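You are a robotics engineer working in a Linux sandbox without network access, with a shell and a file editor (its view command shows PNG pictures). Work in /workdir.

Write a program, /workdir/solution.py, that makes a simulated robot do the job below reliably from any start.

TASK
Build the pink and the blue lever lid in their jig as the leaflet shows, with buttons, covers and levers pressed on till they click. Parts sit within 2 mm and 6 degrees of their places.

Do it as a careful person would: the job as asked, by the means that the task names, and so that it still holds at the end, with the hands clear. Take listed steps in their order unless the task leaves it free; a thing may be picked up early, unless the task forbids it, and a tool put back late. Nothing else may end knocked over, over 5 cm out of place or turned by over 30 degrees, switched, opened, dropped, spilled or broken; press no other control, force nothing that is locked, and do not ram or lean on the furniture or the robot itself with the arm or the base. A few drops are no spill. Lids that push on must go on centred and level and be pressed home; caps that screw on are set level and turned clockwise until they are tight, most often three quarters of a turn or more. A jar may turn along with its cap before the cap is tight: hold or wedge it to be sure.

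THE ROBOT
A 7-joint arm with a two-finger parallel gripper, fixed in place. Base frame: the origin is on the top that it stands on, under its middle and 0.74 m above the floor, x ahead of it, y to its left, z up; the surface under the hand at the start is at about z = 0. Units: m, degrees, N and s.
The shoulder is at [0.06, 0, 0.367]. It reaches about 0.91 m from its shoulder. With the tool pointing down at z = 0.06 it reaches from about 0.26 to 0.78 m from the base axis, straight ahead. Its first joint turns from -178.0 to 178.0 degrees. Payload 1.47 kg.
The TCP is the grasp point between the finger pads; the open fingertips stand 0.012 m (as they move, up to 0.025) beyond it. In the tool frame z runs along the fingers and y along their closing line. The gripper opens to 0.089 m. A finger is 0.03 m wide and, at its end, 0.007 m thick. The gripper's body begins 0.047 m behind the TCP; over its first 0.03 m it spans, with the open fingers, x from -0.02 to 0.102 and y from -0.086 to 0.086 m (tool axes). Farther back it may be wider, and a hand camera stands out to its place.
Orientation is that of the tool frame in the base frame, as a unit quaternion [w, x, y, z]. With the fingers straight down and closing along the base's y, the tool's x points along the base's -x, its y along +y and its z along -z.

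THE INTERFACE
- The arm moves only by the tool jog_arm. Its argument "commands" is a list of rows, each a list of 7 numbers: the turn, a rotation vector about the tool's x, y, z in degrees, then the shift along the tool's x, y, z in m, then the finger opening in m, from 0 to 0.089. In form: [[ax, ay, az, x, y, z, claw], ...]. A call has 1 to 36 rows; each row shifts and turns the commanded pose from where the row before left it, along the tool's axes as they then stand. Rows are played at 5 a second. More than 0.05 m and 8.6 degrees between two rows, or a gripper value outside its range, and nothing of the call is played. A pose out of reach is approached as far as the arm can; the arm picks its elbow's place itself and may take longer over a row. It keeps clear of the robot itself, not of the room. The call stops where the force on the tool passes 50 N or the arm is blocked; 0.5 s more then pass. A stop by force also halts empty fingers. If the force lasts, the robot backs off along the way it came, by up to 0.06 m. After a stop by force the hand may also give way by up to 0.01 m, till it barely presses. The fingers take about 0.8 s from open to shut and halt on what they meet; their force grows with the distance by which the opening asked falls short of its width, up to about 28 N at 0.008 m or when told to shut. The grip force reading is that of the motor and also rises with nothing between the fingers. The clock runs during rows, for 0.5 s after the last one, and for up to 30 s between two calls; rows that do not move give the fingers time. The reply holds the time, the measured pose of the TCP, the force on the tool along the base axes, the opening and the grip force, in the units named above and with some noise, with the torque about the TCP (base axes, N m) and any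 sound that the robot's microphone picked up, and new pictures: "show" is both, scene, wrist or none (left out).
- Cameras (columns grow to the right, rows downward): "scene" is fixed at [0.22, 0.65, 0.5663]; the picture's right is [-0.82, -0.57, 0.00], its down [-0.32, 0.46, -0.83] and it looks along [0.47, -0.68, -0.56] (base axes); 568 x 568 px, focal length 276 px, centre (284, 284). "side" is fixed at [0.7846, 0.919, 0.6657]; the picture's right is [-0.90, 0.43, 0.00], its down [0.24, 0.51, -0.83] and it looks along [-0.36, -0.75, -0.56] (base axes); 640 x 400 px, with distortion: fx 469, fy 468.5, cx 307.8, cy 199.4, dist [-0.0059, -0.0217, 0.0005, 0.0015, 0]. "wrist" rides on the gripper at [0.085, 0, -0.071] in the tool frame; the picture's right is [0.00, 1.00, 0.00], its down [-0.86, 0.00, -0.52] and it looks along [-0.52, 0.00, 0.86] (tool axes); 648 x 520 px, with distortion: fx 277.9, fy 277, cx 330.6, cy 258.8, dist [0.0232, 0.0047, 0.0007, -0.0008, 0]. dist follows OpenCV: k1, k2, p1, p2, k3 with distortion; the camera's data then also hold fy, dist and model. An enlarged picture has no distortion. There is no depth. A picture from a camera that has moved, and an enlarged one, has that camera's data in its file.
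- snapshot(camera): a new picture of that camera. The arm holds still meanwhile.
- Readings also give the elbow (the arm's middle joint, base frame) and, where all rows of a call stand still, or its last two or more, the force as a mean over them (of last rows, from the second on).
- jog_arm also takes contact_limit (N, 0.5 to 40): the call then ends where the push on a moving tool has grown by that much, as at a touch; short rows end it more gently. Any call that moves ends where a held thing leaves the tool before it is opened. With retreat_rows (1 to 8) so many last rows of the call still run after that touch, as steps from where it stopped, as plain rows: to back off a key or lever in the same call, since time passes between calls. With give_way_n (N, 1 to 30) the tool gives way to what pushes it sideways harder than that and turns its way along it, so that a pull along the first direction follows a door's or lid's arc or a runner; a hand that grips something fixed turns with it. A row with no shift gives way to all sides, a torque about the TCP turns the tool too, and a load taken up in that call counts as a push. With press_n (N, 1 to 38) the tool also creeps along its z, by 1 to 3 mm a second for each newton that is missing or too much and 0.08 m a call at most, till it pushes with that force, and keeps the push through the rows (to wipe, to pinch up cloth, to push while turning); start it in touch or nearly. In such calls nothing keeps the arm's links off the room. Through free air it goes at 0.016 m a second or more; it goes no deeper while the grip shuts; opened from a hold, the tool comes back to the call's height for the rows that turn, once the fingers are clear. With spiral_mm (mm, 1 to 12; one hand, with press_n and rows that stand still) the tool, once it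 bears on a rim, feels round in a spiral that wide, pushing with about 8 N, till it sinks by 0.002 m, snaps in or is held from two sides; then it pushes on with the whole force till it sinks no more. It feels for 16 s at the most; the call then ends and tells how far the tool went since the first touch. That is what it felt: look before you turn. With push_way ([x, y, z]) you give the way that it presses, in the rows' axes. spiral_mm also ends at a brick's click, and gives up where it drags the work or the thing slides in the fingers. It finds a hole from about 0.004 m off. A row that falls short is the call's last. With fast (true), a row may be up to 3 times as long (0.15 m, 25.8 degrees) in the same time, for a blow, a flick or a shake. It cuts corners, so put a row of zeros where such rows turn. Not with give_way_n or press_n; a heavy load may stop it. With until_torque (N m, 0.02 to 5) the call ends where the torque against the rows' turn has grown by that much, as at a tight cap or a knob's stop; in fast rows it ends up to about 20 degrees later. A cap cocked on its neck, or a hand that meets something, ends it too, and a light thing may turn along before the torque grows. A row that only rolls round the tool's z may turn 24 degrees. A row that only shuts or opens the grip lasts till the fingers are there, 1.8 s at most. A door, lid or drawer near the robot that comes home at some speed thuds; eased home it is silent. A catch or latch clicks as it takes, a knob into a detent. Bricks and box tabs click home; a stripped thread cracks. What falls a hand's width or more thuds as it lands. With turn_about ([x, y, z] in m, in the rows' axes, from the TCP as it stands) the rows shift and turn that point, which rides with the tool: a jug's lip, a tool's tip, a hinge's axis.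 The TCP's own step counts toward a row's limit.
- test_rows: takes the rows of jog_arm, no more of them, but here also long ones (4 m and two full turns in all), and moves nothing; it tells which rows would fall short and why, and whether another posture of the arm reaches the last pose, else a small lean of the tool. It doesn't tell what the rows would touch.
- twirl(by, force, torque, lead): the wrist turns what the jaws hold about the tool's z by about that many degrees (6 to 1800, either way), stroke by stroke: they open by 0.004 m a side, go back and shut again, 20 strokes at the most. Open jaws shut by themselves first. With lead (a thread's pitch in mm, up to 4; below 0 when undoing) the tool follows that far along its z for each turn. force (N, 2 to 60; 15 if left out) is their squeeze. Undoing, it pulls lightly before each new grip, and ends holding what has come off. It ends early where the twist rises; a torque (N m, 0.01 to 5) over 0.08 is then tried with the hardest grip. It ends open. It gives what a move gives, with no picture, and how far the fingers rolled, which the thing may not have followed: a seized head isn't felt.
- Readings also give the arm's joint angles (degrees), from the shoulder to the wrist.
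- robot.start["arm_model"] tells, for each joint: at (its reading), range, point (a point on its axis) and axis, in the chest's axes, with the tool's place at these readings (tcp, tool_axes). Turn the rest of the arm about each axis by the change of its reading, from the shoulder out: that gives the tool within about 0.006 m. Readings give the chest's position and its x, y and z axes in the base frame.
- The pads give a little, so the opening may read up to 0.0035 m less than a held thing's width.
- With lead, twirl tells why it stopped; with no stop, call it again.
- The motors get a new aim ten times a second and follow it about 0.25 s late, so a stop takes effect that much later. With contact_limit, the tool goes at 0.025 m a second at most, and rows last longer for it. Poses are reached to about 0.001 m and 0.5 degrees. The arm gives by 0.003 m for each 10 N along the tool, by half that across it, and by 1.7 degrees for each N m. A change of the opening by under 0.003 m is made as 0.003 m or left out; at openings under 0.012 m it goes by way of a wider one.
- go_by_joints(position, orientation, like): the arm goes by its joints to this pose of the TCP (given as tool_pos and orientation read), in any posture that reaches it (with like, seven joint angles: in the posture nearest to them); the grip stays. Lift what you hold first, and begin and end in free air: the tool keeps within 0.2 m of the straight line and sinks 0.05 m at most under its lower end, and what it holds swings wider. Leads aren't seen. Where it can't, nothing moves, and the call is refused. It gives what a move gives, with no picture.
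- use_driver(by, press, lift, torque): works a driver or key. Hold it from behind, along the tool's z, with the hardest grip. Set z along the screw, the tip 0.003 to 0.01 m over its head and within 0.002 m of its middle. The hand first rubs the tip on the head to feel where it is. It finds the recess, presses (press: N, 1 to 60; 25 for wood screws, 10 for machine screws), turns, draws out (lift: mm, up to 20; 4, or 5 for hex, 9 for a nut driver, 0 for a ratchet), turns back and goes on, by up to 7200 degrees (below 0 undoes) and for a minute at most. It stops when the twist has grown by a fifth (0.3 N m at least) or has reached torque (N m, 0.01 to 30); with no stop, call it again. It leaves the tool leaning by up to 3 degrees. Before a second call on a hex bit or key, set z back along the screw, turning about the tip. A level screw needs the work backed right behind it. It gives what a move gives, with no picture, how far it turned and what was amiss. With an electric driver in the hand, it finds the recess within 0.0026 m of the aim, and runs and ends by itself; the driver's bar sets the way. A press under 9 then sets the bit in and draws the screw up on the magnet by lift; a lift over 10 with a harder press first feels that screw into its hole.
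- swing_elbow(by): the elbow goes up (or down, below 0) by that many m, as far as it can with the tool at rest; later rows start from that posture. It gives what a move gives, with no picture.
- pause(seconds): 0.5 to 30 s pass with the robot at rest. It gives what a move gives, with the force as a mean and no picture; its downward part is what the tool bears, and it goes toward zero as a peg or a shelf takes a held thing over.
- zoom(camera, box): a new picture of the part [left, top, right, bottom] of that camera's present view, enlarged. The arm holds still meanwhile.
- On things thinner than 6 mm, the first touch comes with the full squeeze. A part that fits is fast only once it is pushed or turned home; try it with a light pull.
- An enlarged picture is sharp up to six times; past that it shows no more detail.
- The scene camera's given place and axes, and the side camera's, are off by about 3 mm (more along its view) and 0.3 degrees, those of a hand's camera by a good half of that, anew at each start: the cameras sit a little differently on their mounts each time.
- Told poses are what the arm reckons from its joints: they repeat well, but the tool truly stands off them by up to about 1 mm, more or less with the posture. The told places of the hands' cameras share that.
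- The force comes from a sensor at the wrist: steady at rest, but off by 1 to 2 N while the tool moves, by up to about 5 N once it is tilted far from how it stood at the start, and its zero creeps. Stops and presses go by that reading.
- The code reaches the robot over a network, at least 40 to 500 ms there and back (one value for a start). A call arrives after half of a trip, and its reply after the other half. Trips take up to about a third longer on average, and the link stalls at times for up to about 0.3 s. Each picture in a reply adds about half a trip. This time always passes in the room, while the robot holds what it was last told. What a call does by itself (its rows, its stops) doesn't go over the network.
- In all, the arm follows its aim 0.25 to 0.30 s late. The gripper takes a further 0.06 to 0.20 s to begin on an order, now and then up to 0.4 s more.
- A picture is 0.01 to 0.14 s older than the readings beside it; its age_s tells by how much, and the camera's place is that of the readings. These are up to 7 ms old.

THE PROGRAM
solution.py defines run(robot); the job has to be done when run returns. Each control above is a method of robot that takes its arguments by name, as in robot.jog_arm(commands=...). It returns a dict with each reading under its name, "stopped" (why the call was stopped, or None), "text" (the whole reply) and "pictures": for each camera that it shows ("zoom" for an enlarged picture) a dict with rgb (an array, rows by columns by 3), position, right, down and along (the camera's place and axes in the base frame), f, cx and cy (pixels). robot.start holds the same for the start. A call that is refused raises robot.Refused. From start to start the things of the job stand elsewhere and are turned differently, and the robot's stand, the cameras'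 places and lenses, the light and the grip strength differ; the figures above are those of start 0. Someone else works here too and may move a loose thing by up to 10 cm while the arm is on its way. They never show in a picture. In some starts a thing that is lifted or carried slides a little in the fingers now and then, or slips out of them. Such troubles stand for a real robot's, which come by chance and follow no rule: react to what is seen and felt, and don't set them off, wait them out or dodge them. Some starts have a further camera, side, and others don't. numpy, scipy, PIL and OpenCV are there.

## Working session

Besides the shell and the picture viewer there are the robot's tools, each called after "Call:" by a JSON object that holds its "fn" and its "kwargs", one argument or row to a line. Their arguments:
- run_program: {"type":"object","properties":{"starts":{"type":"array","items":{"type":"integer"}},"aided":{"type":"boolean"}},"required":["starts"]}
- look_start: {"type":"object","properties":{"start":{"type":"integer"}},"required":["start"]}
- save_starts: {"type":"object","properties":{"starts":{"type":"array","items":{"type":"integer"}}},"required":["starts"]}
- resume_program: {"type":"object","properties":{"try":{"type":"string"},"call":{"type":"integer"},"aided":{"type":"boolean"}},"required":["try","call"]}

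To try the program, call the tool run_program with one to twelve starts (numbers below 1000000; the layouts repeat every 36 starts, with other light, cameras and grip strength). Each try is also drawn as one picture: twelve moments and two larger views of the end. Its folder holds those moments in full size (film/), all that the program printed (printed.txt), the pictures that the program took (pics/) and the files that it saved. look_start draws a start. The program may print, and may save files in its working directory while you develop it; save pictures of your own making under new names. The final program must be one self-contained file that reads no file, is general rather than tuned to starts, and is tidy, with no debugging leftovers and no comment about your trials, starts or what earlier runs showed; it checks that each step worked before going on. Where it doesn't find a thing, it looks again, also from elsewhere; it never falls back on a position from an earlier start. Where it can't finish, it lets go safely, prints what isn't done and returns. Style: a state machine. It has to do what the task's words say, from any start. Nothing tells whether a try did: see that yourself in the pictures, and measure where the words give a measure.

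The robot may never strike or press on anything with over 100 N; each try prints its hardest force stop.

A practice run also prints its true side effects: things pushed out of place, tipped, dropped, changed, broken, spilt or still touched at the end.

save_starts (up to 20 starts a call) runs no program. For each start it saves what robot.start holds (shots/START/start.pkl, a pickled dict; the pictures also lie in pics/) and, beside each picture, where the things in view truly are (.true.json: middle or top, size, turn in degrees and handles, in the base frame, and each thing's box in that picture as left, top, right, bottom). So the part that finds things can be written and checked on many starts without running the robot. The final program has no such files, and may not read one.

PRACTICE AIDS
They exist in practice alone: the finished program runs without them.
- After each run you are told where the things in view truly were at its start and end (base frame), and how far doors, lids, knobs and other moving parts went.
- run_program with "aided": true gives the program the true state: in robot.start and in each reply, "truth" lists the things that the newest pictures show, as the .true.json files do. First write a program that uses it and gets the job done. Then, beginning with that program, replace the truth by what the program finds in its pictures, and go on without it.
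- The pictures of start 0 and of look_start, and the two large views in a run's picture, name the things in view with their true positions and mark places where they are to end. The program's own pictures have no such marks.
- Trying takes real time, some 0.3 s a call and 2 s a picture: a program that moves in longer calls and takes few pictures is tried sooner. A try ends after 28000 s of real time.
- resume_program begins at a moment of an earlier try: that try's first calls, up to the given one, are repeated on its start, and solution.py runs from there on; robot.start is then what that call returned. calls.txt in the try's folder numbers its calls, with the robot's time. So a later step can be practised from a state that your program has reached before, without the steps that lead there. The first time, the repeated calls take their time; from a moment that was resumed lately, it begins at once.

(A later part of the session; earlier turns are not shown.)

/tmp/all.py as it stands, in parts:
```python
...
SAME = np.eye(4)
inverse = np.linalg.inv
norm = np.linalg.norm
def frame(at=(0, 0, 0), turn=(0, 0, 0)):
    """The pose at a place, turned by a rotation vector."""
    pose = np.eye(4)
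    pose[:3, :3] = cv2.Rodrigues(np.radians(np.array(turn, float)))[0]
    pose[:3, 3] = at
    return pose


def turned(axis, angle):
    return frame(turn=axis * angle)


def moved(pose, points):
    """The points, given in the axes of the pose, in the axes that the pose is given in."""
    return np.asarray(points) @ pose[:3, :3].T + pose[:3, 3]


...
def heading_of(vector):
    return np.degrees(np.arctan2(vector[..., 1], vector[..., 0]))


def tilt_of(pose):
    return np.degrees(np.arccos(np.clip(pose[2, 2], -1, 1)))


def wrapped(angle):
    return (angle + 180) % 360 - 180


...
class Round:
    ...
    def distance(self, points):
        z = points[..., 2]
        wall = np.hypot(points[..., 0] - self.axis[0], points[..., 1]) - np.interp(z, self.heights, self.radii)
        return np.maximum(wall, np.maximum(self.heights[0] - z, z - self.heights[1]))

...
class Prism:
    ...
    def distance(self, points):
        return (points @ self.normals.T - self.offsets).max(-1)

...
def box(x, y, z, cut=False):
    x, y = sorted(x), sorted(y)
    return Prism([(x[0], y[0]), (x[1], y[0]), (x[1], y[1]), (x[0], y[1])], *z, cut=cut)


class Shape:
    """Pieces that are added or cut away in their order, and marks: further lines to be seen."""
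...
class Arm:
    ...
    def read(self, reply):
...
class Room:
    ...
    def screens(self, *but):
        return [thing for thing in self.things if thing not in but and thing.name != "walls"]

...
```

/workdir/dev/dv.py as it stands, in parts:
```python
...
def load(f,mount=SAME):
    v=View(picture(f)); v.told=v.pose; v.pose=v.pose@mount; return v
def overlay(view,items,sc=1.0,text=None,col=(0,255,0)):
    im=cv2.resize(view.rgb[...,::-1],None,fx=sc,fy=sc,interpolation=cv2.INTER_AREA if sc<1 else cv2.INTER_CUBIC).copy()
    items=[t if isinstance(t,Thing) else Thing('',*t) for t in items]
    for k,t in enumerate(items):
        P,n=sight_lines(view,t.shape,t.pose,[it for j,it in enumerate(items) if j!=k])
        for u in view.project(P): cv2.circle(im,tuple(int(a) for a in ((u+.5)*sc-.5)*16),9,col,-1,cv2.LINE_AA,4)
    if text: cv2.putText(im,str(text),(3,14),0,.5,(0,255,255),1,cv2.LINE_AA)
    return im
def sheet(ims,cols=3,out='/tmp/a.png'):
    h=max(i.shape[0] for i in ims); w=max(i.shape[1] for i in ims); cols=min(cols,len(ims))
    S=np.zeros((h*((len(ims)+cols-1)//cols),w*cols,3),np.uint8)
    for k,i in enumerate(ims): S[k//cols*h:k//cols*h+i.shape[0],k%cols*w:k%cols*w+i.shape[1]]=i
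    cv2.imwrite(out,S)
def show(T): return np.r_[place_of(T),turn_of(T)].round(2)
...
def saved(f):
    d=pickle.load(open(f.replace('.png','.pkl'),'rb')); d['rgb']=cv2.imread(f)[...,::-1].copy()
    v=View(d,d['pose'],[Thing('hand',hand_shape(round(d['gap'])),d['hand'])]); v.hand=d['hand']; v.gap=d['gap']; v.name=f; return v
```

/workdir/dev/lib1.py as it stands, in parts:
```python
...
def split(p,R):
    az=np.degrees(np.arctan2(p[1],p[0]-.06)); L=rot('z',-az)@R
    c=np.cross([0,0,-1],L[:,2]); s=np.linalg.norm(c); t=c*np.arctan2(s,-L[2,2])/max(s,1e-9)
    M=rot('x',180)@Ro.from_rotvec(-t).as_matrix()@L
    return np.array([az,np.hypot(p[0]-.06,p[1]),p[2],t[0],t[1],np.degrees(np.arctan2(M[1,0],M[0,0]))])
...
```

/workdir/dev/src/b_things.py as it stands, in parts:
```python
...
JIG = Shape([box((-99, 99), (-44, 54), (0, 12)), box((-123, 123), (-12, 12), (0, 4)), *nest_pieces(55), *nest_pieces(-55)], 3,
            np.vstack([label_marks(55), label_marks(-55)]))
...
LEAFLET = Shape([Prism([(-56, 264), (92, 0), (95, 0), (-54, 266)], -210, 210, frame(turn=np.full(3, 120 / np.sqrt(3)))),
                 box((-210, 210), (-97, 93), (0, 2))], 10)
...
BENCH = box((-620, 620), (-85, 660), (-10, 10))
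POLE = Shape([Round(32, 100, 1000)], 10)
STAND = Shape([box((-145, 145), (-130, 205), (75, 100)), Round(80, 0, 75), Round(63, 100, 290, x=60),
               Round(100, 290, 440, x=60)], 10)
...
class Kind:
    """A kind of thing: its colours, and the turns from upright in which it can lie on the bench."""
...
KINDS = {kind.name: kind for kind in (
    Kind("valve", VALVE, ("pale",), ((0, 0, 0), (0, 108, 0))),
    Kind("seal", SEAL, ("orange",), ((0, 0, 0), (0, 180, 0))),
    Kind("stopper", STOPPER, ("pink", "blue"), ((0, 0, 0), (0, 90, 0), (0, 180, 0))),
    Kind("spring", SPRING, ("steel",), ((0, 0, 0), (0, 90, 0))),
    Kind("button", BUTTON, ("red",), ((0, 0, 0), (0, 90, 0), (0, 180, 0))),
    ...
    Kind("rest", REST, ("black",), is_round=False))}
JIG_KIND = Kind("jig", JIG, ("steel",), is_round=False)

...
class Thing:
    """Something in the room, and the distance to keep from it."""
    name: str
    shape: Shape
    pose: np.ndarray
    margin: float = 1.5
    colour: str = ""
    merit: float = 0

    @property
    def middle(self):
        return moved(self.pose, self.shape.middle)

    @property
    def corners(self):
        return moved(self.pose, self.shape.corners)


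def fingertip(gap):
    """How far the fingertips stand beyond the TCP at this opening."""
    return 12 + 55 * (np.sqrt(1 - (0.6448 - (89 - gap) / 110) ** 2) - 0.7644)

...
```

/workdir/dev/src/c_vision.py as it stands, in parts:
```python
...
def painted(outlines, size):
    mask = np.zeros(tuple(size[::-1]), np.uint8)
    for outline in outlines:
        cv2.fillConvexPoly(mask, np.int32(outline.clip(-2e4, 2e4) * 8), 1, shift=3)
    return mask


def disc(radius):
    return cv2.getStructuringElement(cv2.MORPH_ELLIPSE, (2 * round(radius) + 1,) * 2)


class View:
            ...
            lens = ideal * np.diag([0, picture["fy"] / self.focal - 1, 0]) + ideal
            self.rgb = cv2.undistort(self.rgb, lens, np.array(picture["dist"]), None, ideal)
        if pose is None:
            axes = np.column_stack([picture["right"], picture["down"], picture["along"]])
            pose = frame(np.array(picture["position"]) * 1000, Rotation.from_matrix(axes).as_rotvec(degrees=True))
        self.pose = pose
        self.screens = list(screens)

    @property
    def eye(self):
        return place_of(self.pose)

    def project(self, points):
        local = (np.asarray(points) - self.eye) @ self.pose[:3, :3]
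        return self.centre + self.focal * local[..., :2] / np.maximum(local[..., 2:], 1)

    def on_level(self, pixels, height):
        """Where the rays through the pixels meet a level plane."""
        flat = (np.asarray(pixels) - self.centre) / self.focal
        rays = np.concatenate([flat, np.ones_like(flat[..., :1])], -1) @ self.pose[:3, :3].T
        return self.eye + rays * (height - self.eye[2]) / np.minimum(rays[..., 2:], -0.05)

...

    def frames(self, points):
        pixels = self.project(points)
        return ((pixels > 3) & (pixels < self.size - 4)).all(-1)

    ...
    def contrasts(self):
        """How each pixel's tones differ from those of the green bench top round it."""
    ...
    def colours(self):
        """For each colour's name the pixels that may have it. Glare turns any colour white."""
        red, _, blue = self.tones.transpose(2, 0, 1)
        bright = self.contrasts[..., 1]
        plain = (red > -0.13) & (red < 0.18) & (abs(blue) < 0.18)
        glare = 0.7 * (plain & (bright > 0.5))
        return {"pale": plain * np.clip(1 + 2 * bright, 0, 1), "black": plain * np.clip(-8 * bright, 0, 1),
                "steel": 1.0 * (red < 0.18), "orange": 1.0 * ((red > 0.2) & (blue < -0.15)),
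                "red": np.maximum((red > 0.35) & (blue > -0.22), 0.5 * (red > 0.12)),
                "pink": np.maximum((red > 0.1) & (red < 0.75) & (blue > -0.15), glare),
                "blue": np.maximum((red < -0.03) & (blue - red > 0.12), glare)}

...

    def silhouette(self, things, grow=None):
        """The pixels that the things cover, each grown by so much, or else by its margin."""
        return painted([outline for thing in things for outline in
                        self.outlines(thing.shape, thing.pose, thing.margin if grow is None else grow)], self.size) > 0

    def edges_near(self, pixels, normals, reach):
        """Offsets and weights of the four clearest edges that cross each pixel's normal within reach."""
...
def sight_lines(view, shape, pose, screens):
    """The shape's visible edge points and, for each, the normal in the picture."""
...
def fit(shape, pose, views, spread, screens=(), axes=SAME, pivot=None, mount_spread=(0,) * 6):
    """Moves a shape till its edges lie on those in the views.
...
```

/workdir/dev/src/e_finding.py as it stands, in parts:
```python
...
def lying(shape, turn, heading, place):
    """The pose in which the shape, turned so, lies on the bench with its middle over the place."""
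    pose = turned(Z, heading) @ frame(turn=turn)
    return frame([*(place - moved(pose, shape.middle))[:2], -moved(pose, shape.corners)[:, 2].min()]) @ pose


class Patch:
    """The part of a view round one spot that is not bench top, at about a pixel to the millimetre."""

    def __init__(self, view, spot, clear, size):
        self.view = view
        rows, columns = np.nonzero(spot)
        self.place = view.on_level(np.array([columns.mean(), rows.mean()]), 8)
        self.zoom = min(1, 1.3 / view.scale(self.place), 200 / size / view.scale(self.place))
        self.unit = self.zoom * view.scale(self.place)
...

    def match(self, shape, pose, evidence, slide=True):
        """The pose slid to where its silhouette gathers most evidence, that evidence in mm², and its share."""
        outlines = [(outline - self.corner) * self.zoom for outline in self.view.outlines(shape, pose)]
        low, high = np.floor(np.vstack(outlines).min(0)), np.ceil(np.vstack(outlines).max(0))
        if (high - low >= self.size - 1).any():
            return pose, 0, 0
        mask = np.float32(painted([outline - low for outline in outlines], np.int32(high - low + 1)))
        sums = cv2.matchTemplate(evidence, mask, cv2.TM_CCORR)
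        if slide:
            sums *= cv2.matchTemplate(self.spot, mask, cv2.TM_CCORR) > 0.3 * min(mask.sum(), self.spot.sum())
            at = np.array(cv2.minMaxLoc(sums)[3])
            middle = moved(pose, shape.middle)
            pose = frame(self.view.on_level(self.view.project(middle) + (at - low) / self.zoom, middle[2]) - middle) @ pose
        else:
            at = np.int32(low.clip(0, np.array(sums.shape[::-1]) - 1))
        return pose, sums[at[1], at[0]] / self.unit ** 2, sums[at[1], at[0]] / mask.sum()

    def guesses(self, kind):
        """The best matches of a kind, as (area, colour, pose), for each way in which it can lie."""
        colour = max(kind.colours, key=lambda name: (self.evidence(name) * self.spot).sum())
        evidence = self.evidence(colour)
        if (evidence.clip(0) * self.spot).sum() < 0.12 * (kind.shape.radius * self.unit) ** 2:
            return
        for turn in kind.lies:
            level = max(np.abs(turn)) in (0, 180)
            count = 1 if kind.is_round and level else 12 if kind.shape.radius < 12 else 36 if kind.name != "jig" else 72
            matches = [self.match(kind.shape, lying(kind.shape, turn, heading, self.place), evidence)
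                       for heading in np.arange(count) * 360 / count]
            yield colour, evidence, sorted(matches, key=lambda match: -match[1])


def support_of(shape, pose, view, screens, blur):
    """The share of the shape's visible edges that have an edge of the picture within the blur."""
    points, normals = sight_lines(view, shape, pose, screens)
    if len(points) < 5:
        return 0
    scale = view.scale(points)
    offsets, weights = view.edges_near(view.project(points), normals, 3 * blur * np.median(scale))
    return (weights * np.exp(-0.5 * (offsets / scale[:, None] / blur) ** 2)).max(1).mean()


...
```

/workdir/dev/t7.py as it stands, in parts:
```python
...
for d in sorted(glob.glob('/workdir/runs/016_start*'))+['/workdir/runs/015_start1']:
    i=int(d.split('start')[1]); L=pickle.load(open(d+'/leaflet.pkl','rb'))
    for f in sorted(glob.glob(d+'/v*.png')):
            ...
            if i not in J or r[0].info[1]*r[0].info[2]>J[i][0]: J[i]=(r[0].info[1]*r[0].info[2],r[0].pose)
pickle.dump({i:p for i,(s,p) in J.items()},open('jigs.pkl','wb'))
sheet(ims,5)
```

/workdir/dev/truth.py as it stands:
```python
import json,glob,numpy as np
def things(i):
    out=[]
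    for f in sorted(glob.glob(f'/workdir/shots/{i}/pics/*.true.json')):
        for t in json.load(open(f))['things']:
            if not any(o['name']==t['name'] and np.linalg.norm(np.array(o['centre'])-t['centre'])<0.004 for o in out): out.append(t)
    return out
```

```bash
cd /workdir/dev; python3 - <<'E'
import re
def sub(f,a,b,n=1):
    s=open(f).read(); assert s.count(a)>=1,(f,a); open(f,'w').write(s.replace(a,b) if n==0 else s.replace(a,b,n))
f='src/b_things.py'
sub(f,'JIG_KIND = Kind("jig", JIG, ("steel",), is_round=False)','JIG_KIND = Kind("jig", JIG, ("grey",), is_round=False)')
sub(f,'("steel",), ((0, 0, 0), (0, 90, 0))','("wire",), ((0, 0, 0), (0, 90, 0))')
sub(f,'POLE = Shape','TABLE = Shape([box((-1500, 1500), (-1500, 1500), (-100, 0))])\nPOLE = Shape')
sub(f,'''    """Something in the room, and the distance to keep from it."""''','''    """Something in the room. The margin is the distance to keep from it, the weight how well it was seen."""''')
sub(f,'''    merit: float = 0
''','''    weight: float = 0
    tints: list = field(default_factory=list)
''')
sub(f,'''        return moved(self.pose, self.shape.corners)
''','''        return moved(self.pose, self.shape.corners)

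    def stands_over(self, point):
        footprint = cv2.convexHull(np.float32(self.corners[:, :2]))
        return cv2.pointPolygonTest(footprint, (float(point[0]), float(point[1])), True) > -3
''')
f='src/c_vision.py'
sub(f,'''    def frames(self, points):''','''    @property
    def bench_scale(self):
        return self.scale(self.on_level(self.size / 2, 0))

    def frames(self, points):''')
sub(f,'''        glare = 0.7 * (plain & (bright > 0.5))
''','''        glare = 0.7 * (plain & (bright > 0.5))
        glints = cv2.dilate(cv2.morphologyEx(bright, cv2.MORPH_TOPHAT, disc(2 * self.bench_scale)), disc(2 * self.bench_scale))
''')
sub(f,'''                "steel": 1.0 * (red < 0.18), "orange"''','''                "grey": 1.0 * (red < 0.18), "wire": (red < 0.18) * np.clip(5 * glints - 0.4, 0, 1),
                "orange"''')
sub(f,'''    def silhouette(self, things, grow=None):
        """The pixels that the things cover, each grown by so much, or else by its margin."""
        return painted([outline for thing in things for outline in
                        self.outlines(thing.shape, thing.pose, thing.margin if grow is None else grow)], self.size) > 0
''','''    def silhouette(self, things, grow=0):
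        """The pixels that the things cover, each grown by so many times its margin."""
        return painted([outline for thing in things for outline in
                        self.outlines(thing.shape, thing.pose, grow * thing.margin)], self.size) > 0
''')
sub(f,'''cv2.getStructuringElement(cv2.MORPH_ELLIPSE, (2 * round(radius) + 1,) * 2)''','''cv2.getStructuringElement(cv2.MORPH_ELLIPSE, (2 * round(min(radius, 20)) + 1,) * 2)''')
f='src/e_finding.py'
s=open(f).read()
a=s.index('    def match(self')
s=s[:a]+'''    def match(self, shape, pose, evidence, slide=True):
        """The pose slid to where its silhouette gathers most evidence."""
        outlines = [(outline - self.corner) * self.zoom for outline in self.view.outlines(shape, pose)]
        low, high = np.floor(np.vstack(outlines).min(0)), np.ceil(np.vstack(outlines).max(0))
        if (high - low >= self.size - 1).any():
            return Match(pose, 0, 0, 0)
        mask = np.float32(painted([outline - low for outline in outlines], np.int32(high - low + 1)))
        sums = cv2.matchTemplate(evidence, mask, cv2.TM_CCORR)
        if slide:
            sums *= cv2.matchTemplate(self.spot, mask, cv2.TM_CCORR) > 0.3 * min(mask.sum(), self.spot.sum())
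            x, y = cv2.minMaxLoc(sums)[3]
            middle = moved(pose, shape.middle)
            pose = frame(self.view.on_level(self.view.project(middle) + ((x, y) - low) / self.zoom, middle[2]) - middle) @ pose
        else:
            x, y = np.int32(low.clip(0, np.array(sums.shape[::-1]) - 1))
        shown = (self.clear[y:y + mask.shape[0], x:x + mask.shape[1]] * mask).sum() / mask.sum()
        return Match(pose, sums[y, x] / self.unit ** 2, sums[y, x] / mask.sum() / max(shown, 0.5), shown)

    def guesses(self, kind):
        """For each way in which a kind can lie: its colour, the evidence for it and its matches, the best first."""
        colour = max(kind.colours, key=lambda name: (self.evidence(name) * self.spot).sum())
        evidence = self.evidence(colour)
        if (evidence.clip(0) * self.spot).sum() < 0.12 * (kind.shape.radius * self.unit) ** 2:
            return
        for turn in kind.lies:
            level = max(np.abs(turn)) in (0, 180)
            count = 1 if kind.is_round and level else 12 if kind.shape.radius < 12 else 36 if kind.name != "jig" else 72
            matches = [self.match(kind.shape, lying(kind.shape, turn, heading, self.place), evidence)
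                       for heading in np.arange(count) * 360 / count]
            yield colour, evidence, sorted(matches, key=lambda match: -match.area)


def support_of(shape, pose, view, screens, blur):
    """The share of the shape's visible edges that have an edge of the picture within the blur."""
    points, normals = sight_lines(view, shape, pose, screens)
    if len(points) < 5:
        return 0
    scale = view.scale(points)
    offsets, weights = view.edges_near(view.project(points), normals, 3 * blur * np.median(scale))
    return (weights * np.exp(-0.5 * (offsets / scale[:, None] / blur) ** 2)).max(1).mean()


def explain(patch, kinds, screens):
    """The thing that accounts best for the patch, or None."""
    view, ranked = patch.view, [(0, None)]
    guesses = [(kind, *guess) for kind in kinds for guess in patch.guesses(kind)]
    most = max([matches[0].area for *_, matches in guesses if matches[0].share > 0.3], default=0)
    for kind, colour, evidence, matches in guesses:
        least = max(0.75 * most, 0.8 * matches[0].area, 1)
        poses = [match.pose for match in matches if match.area > least and match.share > 0.3]
        poses.sort(key=lambda pose: -support_of(kind.shape, pose, view, screens, 1.2))
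        for pose in poses[:1 if kind.is_round else 3]:
            turn = 0 if len(matches) == 1 else 8 if kind.shape.radius < 100 else 3
            loose = kind.name == "lever"
            found = fit(kind.shape, pose, [view], (1.5, 1.5, 5 * loose, 2 * loose, 6 * loose, turn), screens,
                        axes=turned(Z, heading_of(pose[:3, 0])))
            match = patch.match(kind.shape, found.pose, evidence, slide=False)
            if match.share > 0.35 and found.support > 0.15:
                weight = min(view.scale(patch.place), 4) * match.shown ** 3
                merit = match.area / most + found.support + 0.12 * (tilt_of(found.pose) < 40)
                ranked.append((merit, Thing(kind.name, kind.shape, found.pose, colour=colour, weight=weight)))
                ranked[-1][1].info = (round(match.area), round(float(match.share), 2), round(float(match.shown), 2), round(float(found.support), 2))  #dbg
    return max(ranked, key=lambda pair: pair[0])[1]


def bench_pixels(view, screens, bench):
    """The pixels that look at the bench top past the screens."""
    pixels = np.stack(np.meshgrid(*map(np.arange, view.size)), -1)
    on_bench = BENCH.distance(moved(inverse(bench), view.on_level(pixels, 0))) < 0
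    hidden = cv2.dilate(np.uint8(view.silhouette([*view.screens, *screens], 1)), disc(1.5 * view.bench_scale))
    return on_bench & (hidden == 0)


def sightings(view, kinds, screens, clear):
    """The things of these kinds that lie in the clear pixels, and the places of doubtful spots."""
    scale = view.bench_scale
    left = cv2.morphologyEx(np.uint8((view.covered > 0.5) & clear), cv2.MORPH_CLOSE, disc(scale))
    radii = [kind.shape.radius for kind in kinds]
    things, doubts = [], []
    while True:
        left = cv2.morphologyEx(left, cv2.MORPH_OPEN, disc(1.3 * scale))
        count, labels, stats, _ = cv2.connectedComponentsWithStats(left)
        if count < 2 or stats[1:, 4].max() < (0.8 * min(radii) * scale) ** 2:
            return things, doubts
        spot = labels == 1 + stats[1:, 4].argmax()
        patch = Patch(view, spot, clear, 1.5 * max(radii))
        thing = explain(patch, kinds, [*screens, *things])
        taken = view.silhouette([thing], 1) if thing else spot
        if not (taken & spot).any():
            thing, taken = None, spot
        if thing and view.frames(thing.corners).mean() > 0.9:
            things.append(thing)
        else:
            doubts.append(thing.middle if thing else patch.place)
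        clear = clear & ~taken
        left[taken] = 0


def tint_of(view, thing):
    """How bright and creamy a pale thing looks against the bench."""
    _, bright, blue = np.median(view.contrasts[view.silhouette([thing])], 0)
    return bright - 10 * blue
'''
s=s.replace('''class Patch:''','''Match = namedtuple("Match", "pose area share shown")


class Patch:''')
open(f,'w').write(s)
E
cat > t8.py <<'E'
from dv import *
from truth import things
ims=[]; J=pickle.load(open('jigs.pkl','rb'))
for d in sys.argv[1:]:
    i=int(d.split('start')[1]); L=pickle.load(open(d+'/leaflet.pkl','rb')); T=things(i)
    for f in sorted(glob.glob(d+'/v*.png')):
        v=saved(f); t=time.time()
        jf=fit(JIG,J[i],[v],(5,5,0,0,0,1)); lf=fit(LEAFLET,L,[v],(5,5,0,0,0,1))
        scr=[Thing('leaflet',LEAFLET,lf.pose,5),Thing('stand',STAND,SAME,4),Thing('jig',JIG,jf.pose,.8)]
        r,db=sightings(v,list(KINDS.values()),scr,bench_pixels(v,scr,L))
        out=[]
        for x in r:
            k=min(T,key=lambda t:norm(np.array(t['centre'])*1000-x.middle)); e=norm(np.array(k['centre'])*1000-x.middle)
            ok=k['name'].split()[-1]==x.name and e<9 and tilt_of(x.pose)<30 and (KINDS[x.name].is_round or abs(wrapped(heading_of(x.pose[:3,0])-k['yaw']))<6)
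            if not ok and not(x.name=='rest' and e>15): out.append(f"{x.name} {x.colour} {show(x.pose)} {x.info} ~{k['name']} {e:.0f} yaw{k['yaw']}")
            elif x.name in('spring',): out.append(f"ok {x.info}")
            elif x.name in('lever',): out.append(f"tint {x.middle[:2].round()} {tint_of(v,x):.2f}")
        print(f[-12:],len(r),len(db),round(time.time()-t,1),'L %.2f %d'%lf[1:],*out,sep=' | ')
        im=overlay(v,r,.6,f[-22:])
        for p in db: cv2.circle(im,tuple((v.project(p)*.6).astype(int)),12,(0,0,255),2)
        for x in r: cv2.putText(im,x.name+' '+x.colour,tuple((v.project(x.middle)*.6).astype(int)+[10,-15]),0,.4,(0,255,255),1)
        if r or db: ims.append(im)
sheet(ims,5)
E
python3 t8.py ../runs/016_start{2,10,4} 2>&1 | cut -c1-260
```

```text
rt2/v001.png | 1 | 0 | 0.7 | L 0.00 0
rt2/v002.png | 3 | 1 | 3.8 | L 0.00 0 | lever pale [ 267.6  -313.66    5.23   -1.92   -6.19  -47.93] (989, 0.92, 1.0, 0.6) ~lid lever 14 yaw-45.0 | rest black [ 260.33 -314.98    0.      0.      0.    134.75] (438, 0.59, 0.43, 0.43) ~lid lever 10 yaw-45.0
rt2/v003.png | 4 | 1 | 8.1 | L 0.94 370 | lever pale [ 254.35 -317.89    4.74   -0.44    4.61  -45.76] (1136, 0.99, 1.0, 0.71) ~lid lever 13 yaw-45.0 | rest black [ 259.4  -316.65   -0.      0.      0.    136.42] (387, 0.48, 0.39, 0.27) ~lid lever 9 yaw-45.0
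rt2/v004.png | 4 | 1 | 2.6 | L 0.94 210 | ok (135, 0.67, 1.0, 0.49)
rt2/v005.png | 4 | 2 | 5.1 | L 0.65 1140 | ok (185, 0.8, 1.0, 0.5)
rt2/v006.png | 3 | 2 | 4.6 | L 0.94 70 | ok (144, 0.63, 1.0, 0.41)
rt2/v007.png | 6 | 0 | 3.5 | L 0.95 50 | tint [476. 129.] 0.03 | ok (190, 0.81, 1.0, 0.43)
rt2/v008.png | 4 | 2 | 5.8 | L 0.56 300
rt2/v009.png | 4 | 2 | 4.4 | L 0.00 0
rt2/v010.png | 3 | 1 | 2.8 | L 0.00 0 | tint [474. 127.] 0.02
rt2/v011.png | 1 | 1 | 2.9 | L 0.00 0
t10/v001.png | 5 | 1 | 9.1 | L 0.67 930 | tint [227. -70.] 1.41 | rest black [225.23 -67.53   0.     0.     0.   -47.54] (558, 0.57, 0.35, 0.28) ~lid lever 10 yaw-45.0
t10/v002.png | 6 | 0 | 8.9 | L 0.70 460 | lever pale [214.89 -70.87   4.19   1.14   7.79 -47.83] (1092, 1.0, 1.0, 0.54) ~lid lever 16 yaw-45.0 | rest black [222.85 -69.32   0.     0.     0.   136.1 ] (417, 0.56, 0.42, 0.27) ~lid lever 10 yaw-45.0
t10/v003.png | 7 | 0 | 6.7 | L 0.81 710 | tint [227. -71.] 1.40 | rest black [225.51 -67.59   0.     0.     0.   134.37] (477, 0.53, 0.33, 0.26) ~lid lever 10 yaw-45.0 | ok (104, 0.51, 1.0, 0.45)
t10/v004.png | 7 | 0 | 7.0 | L 0.82 290 | lever pale [220.91 -73.72   9.55  -3.7   -2.96 -43.18] (1141, 1.0, 1.0, 0.54) ~lid lever 9 yaw-45.0 | seal orange [381.01  42.95  11.     0.   180.     0.  ] (1089, 0.96, 1.0, 0.74) ~valve seal 2 yaw-163.0 | rest black
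t10/v005.png | 4 | 0 | 4.4 | L 0.65 430
t10/v006.png | 4 | 3 | 6.7 | L 0.91 110 | tint [599. 485.] 0.19 | ok (76, 0.43, 1.0, 0.55)
t10/v007.png | 6 | 0 | 4.6 | L 0.93 180 | tint [601. 485.] 0.19 | ok (111, 0.58, 1.0, 0.44)
t10/v008.png | 2 | 4 | 11.4 | L 0.00 0
t10/v009.png | 1 | 0 | 2.7 | L 0.00 0
t10/v010.png | 2 | 4 | 2.3 | L 0.00 0 | ok (151, 0.56, 1.0, 0.37)
rt4/v001.png | 1 | 1 | 1.5 | L 0.00 0 | ok (131, 0.49, 1.0, 0.49)
rt4/v002.png | 0 | 1 | 0.4 | L 0.00 0
rt4/v003.png | 0 | 2 | 1.7 | L 0.00 0
rt4/v004.png | 9 | 0 | 7.5 | L 0.92 120 | tint [  16. -393.] 1.36 | tint [ 264. -368.] 0.03 | ok (121, 0.58, 1.0, 0.42)
rt4/v005.png | 8 | 1 | 8.5 | L 0.84 840 | tint [  21. -390.] 1.26 | tint [ 268. -365.] -0.02 | ok (84, 0.36, 1.0, 0.5)
rt4/v006.png | 3 | 1 | 2.9 | L 0.91 420 | ok (144, 0.59, 1.0, 0.49)
rt4/v007.png | 5 | 0 | 5.9 | L 0.66 240 | ok (170, 0.7, 1.0, 0.45)
rt4/v008.png | 6 | 1 | 7.0 | L 0.93 70 | ok (126, 0.62, 1.0, 0.51)
rt4/v009.png | 1 | 2 | 2.0 | L 0.00 0
rt4/v010.png | 1 | 0 | 2.8 | L 0.00 0
rt4/v011.png | 1 | 3 | 2.6 | L 0.00 0 | ok (113, 0.41, 1.0, 0.24)
```

```bash
cd /workdir/dev; python3 -c "import dv; print('ok')"; sed -i 's/np.clip(5 \* glints - 0.4, 0, 1)/np.clip(8 * glints - 0.6, 0, 1)/' src/c_vision.py; grep -n "glints" src/c_vision.py; python3 t8.py ../runs/016_start{4,3,13} 2>&1 | cut -c1-220
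```

```text
ok
106:        glints = cv2.dilate(cv2.morphologyEx(bright, cv2.MORPH_TOPHAT, disc(2 * self.bench_scale)), disc(2 * self.bench_scale))
108:                "grey": 1.0 * (red < 0.18), "wire": (red < 0.18) * np.clip(8 * glints - 0.6, 0, 1),
rt4/v001.png | 1 | 1 | 1.5 | L 0.00 0 | ok (170, 0.64, 1.0, 0.49)
rt4/v002.png | 0 | 1 | 0.4 | L 0.00 0
rt4/v003.png | 0 | 2 | 1.6 | L 0.00 0
rt4/v004.png | 9 | 0 | 5.7 | L 0.92 120 | tint [  16. -393.] 1.36 | tint [ 264. -368.] 0.03 | ok (140, 0.67, 1.0, 0.42)
rt4/v005.png | 8 | 1 | 7.6 | L 0.84 840 | tint [  21. -390.] 1.26 | tint [ 268. -365.] -0.02 | ok (97, 0.41, 1.0, 0.5)
rt4/v006.png | 3 | 1 | 2.7 | L 0.91 420 | ok (179, 0.73, 1.0, 0.49)
rt4/v007.png | 5 | 0 | 4.7 | L 0.66 240 | ok (195, 0.8, 1.0, 0.45)
rt4/v008.png | 6 | 1 | 4.0 | L 0.93 70 | ok (137, 0.67, 1.0, 0.51)
rt4/v009.png | 1 | 2 | 1.3 | L 0.00 0
rt4/v010.png | 1 | 0 | 2.0 | L 0.00 0
rt4/v011.png | 1 | 3 | 1.5 | L 0.00 0 | ok (143, 0.53, 1.0, 0.24)
rt3/v001.png | 3 | 1 | 2.6 | L 0.00 0 | tint [ 341. -348.] 1.01
rt3/v002.png | 4 | 1 | 3.4 | L 0.00 0 | tint [ 346. -345.] 1.21
rt3/v003.png | 3 | 3 | 3.1 | L 0.79 1100
rt3/v004.png | 2 | 2 | 2.0 | L 0.93 50 | ok (110, 0.56, 1.0, 0.52)
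rt3/v005.png | 5 | 2 | 2.7 | L 0.81 860 | lever pale [733.95 214.7   -5.49   0.42  -2.72  -2.73] (1172, 0.98, 1.0, 0.8) ~lid lever 9 yaw-3.0 | ok (144, 0.72, 1.0, 0.46)
rt3/v006.png | 6 | 0 | 2.5 | L 0.90 330 | tint [735. 210.] -0.01 | ok (142, 0.68, 1.0, 0.48)
rt3/v007.png | 4 | 4 | 6.8 | L 0.94 170 | tint [734. 215.] -0.04 | ok (137, 0.67, 1.0, 0.49)
rt3/v008.png | 3 | 2 | 3.9 | L 0.00 0
rt3/v009.png | 3 | 0 | 2.5 | L 0.00 0
t13/v001.png | 4 | 3 | 4.6 | L 0.71 850 | tint [293. -87.] 1.12
t13/v002.png | 3 | 1 | 4.5 | L 0.71 970 | tint [294. -83.] 1.18
t13/v003.png | 7 | 2 | 8.0 | L 0.63 770 | tint [291. -86.] 1.22
t13/v004.png | 3 | 2 | 3.6 | L 0.69 1130 | tint [720. 322.] 0.01
t13/v005.png | 4 | 3 | 7.0 | L 0.67 670 | tint [721. 321.] -0.04
t13/v006.png | 6 | 2 | 12.0 | L 0.92 130 | spring wire [183.04 228.4    0.     0.     0.     0.  ] (172, 0.68, 1.0, 0.42) ~lid valve 145 yaw145.0
t13/v007.png | 3 | 0 | 1.1 | L 0.00 0 | ok (158, 0.68, 1.0, 0.5)
t13/v008.png | 4 | 3 | 1.6 | L 0.00 0 | spring wire [183.14 228.58   0.     0.     0.     0.  ] (127, 0.65, 1.0, 0.45) ~lid valve 145 yaw145.0
t13/v009.png | 0 | 1 | 0.7 | L 0.00 0
```

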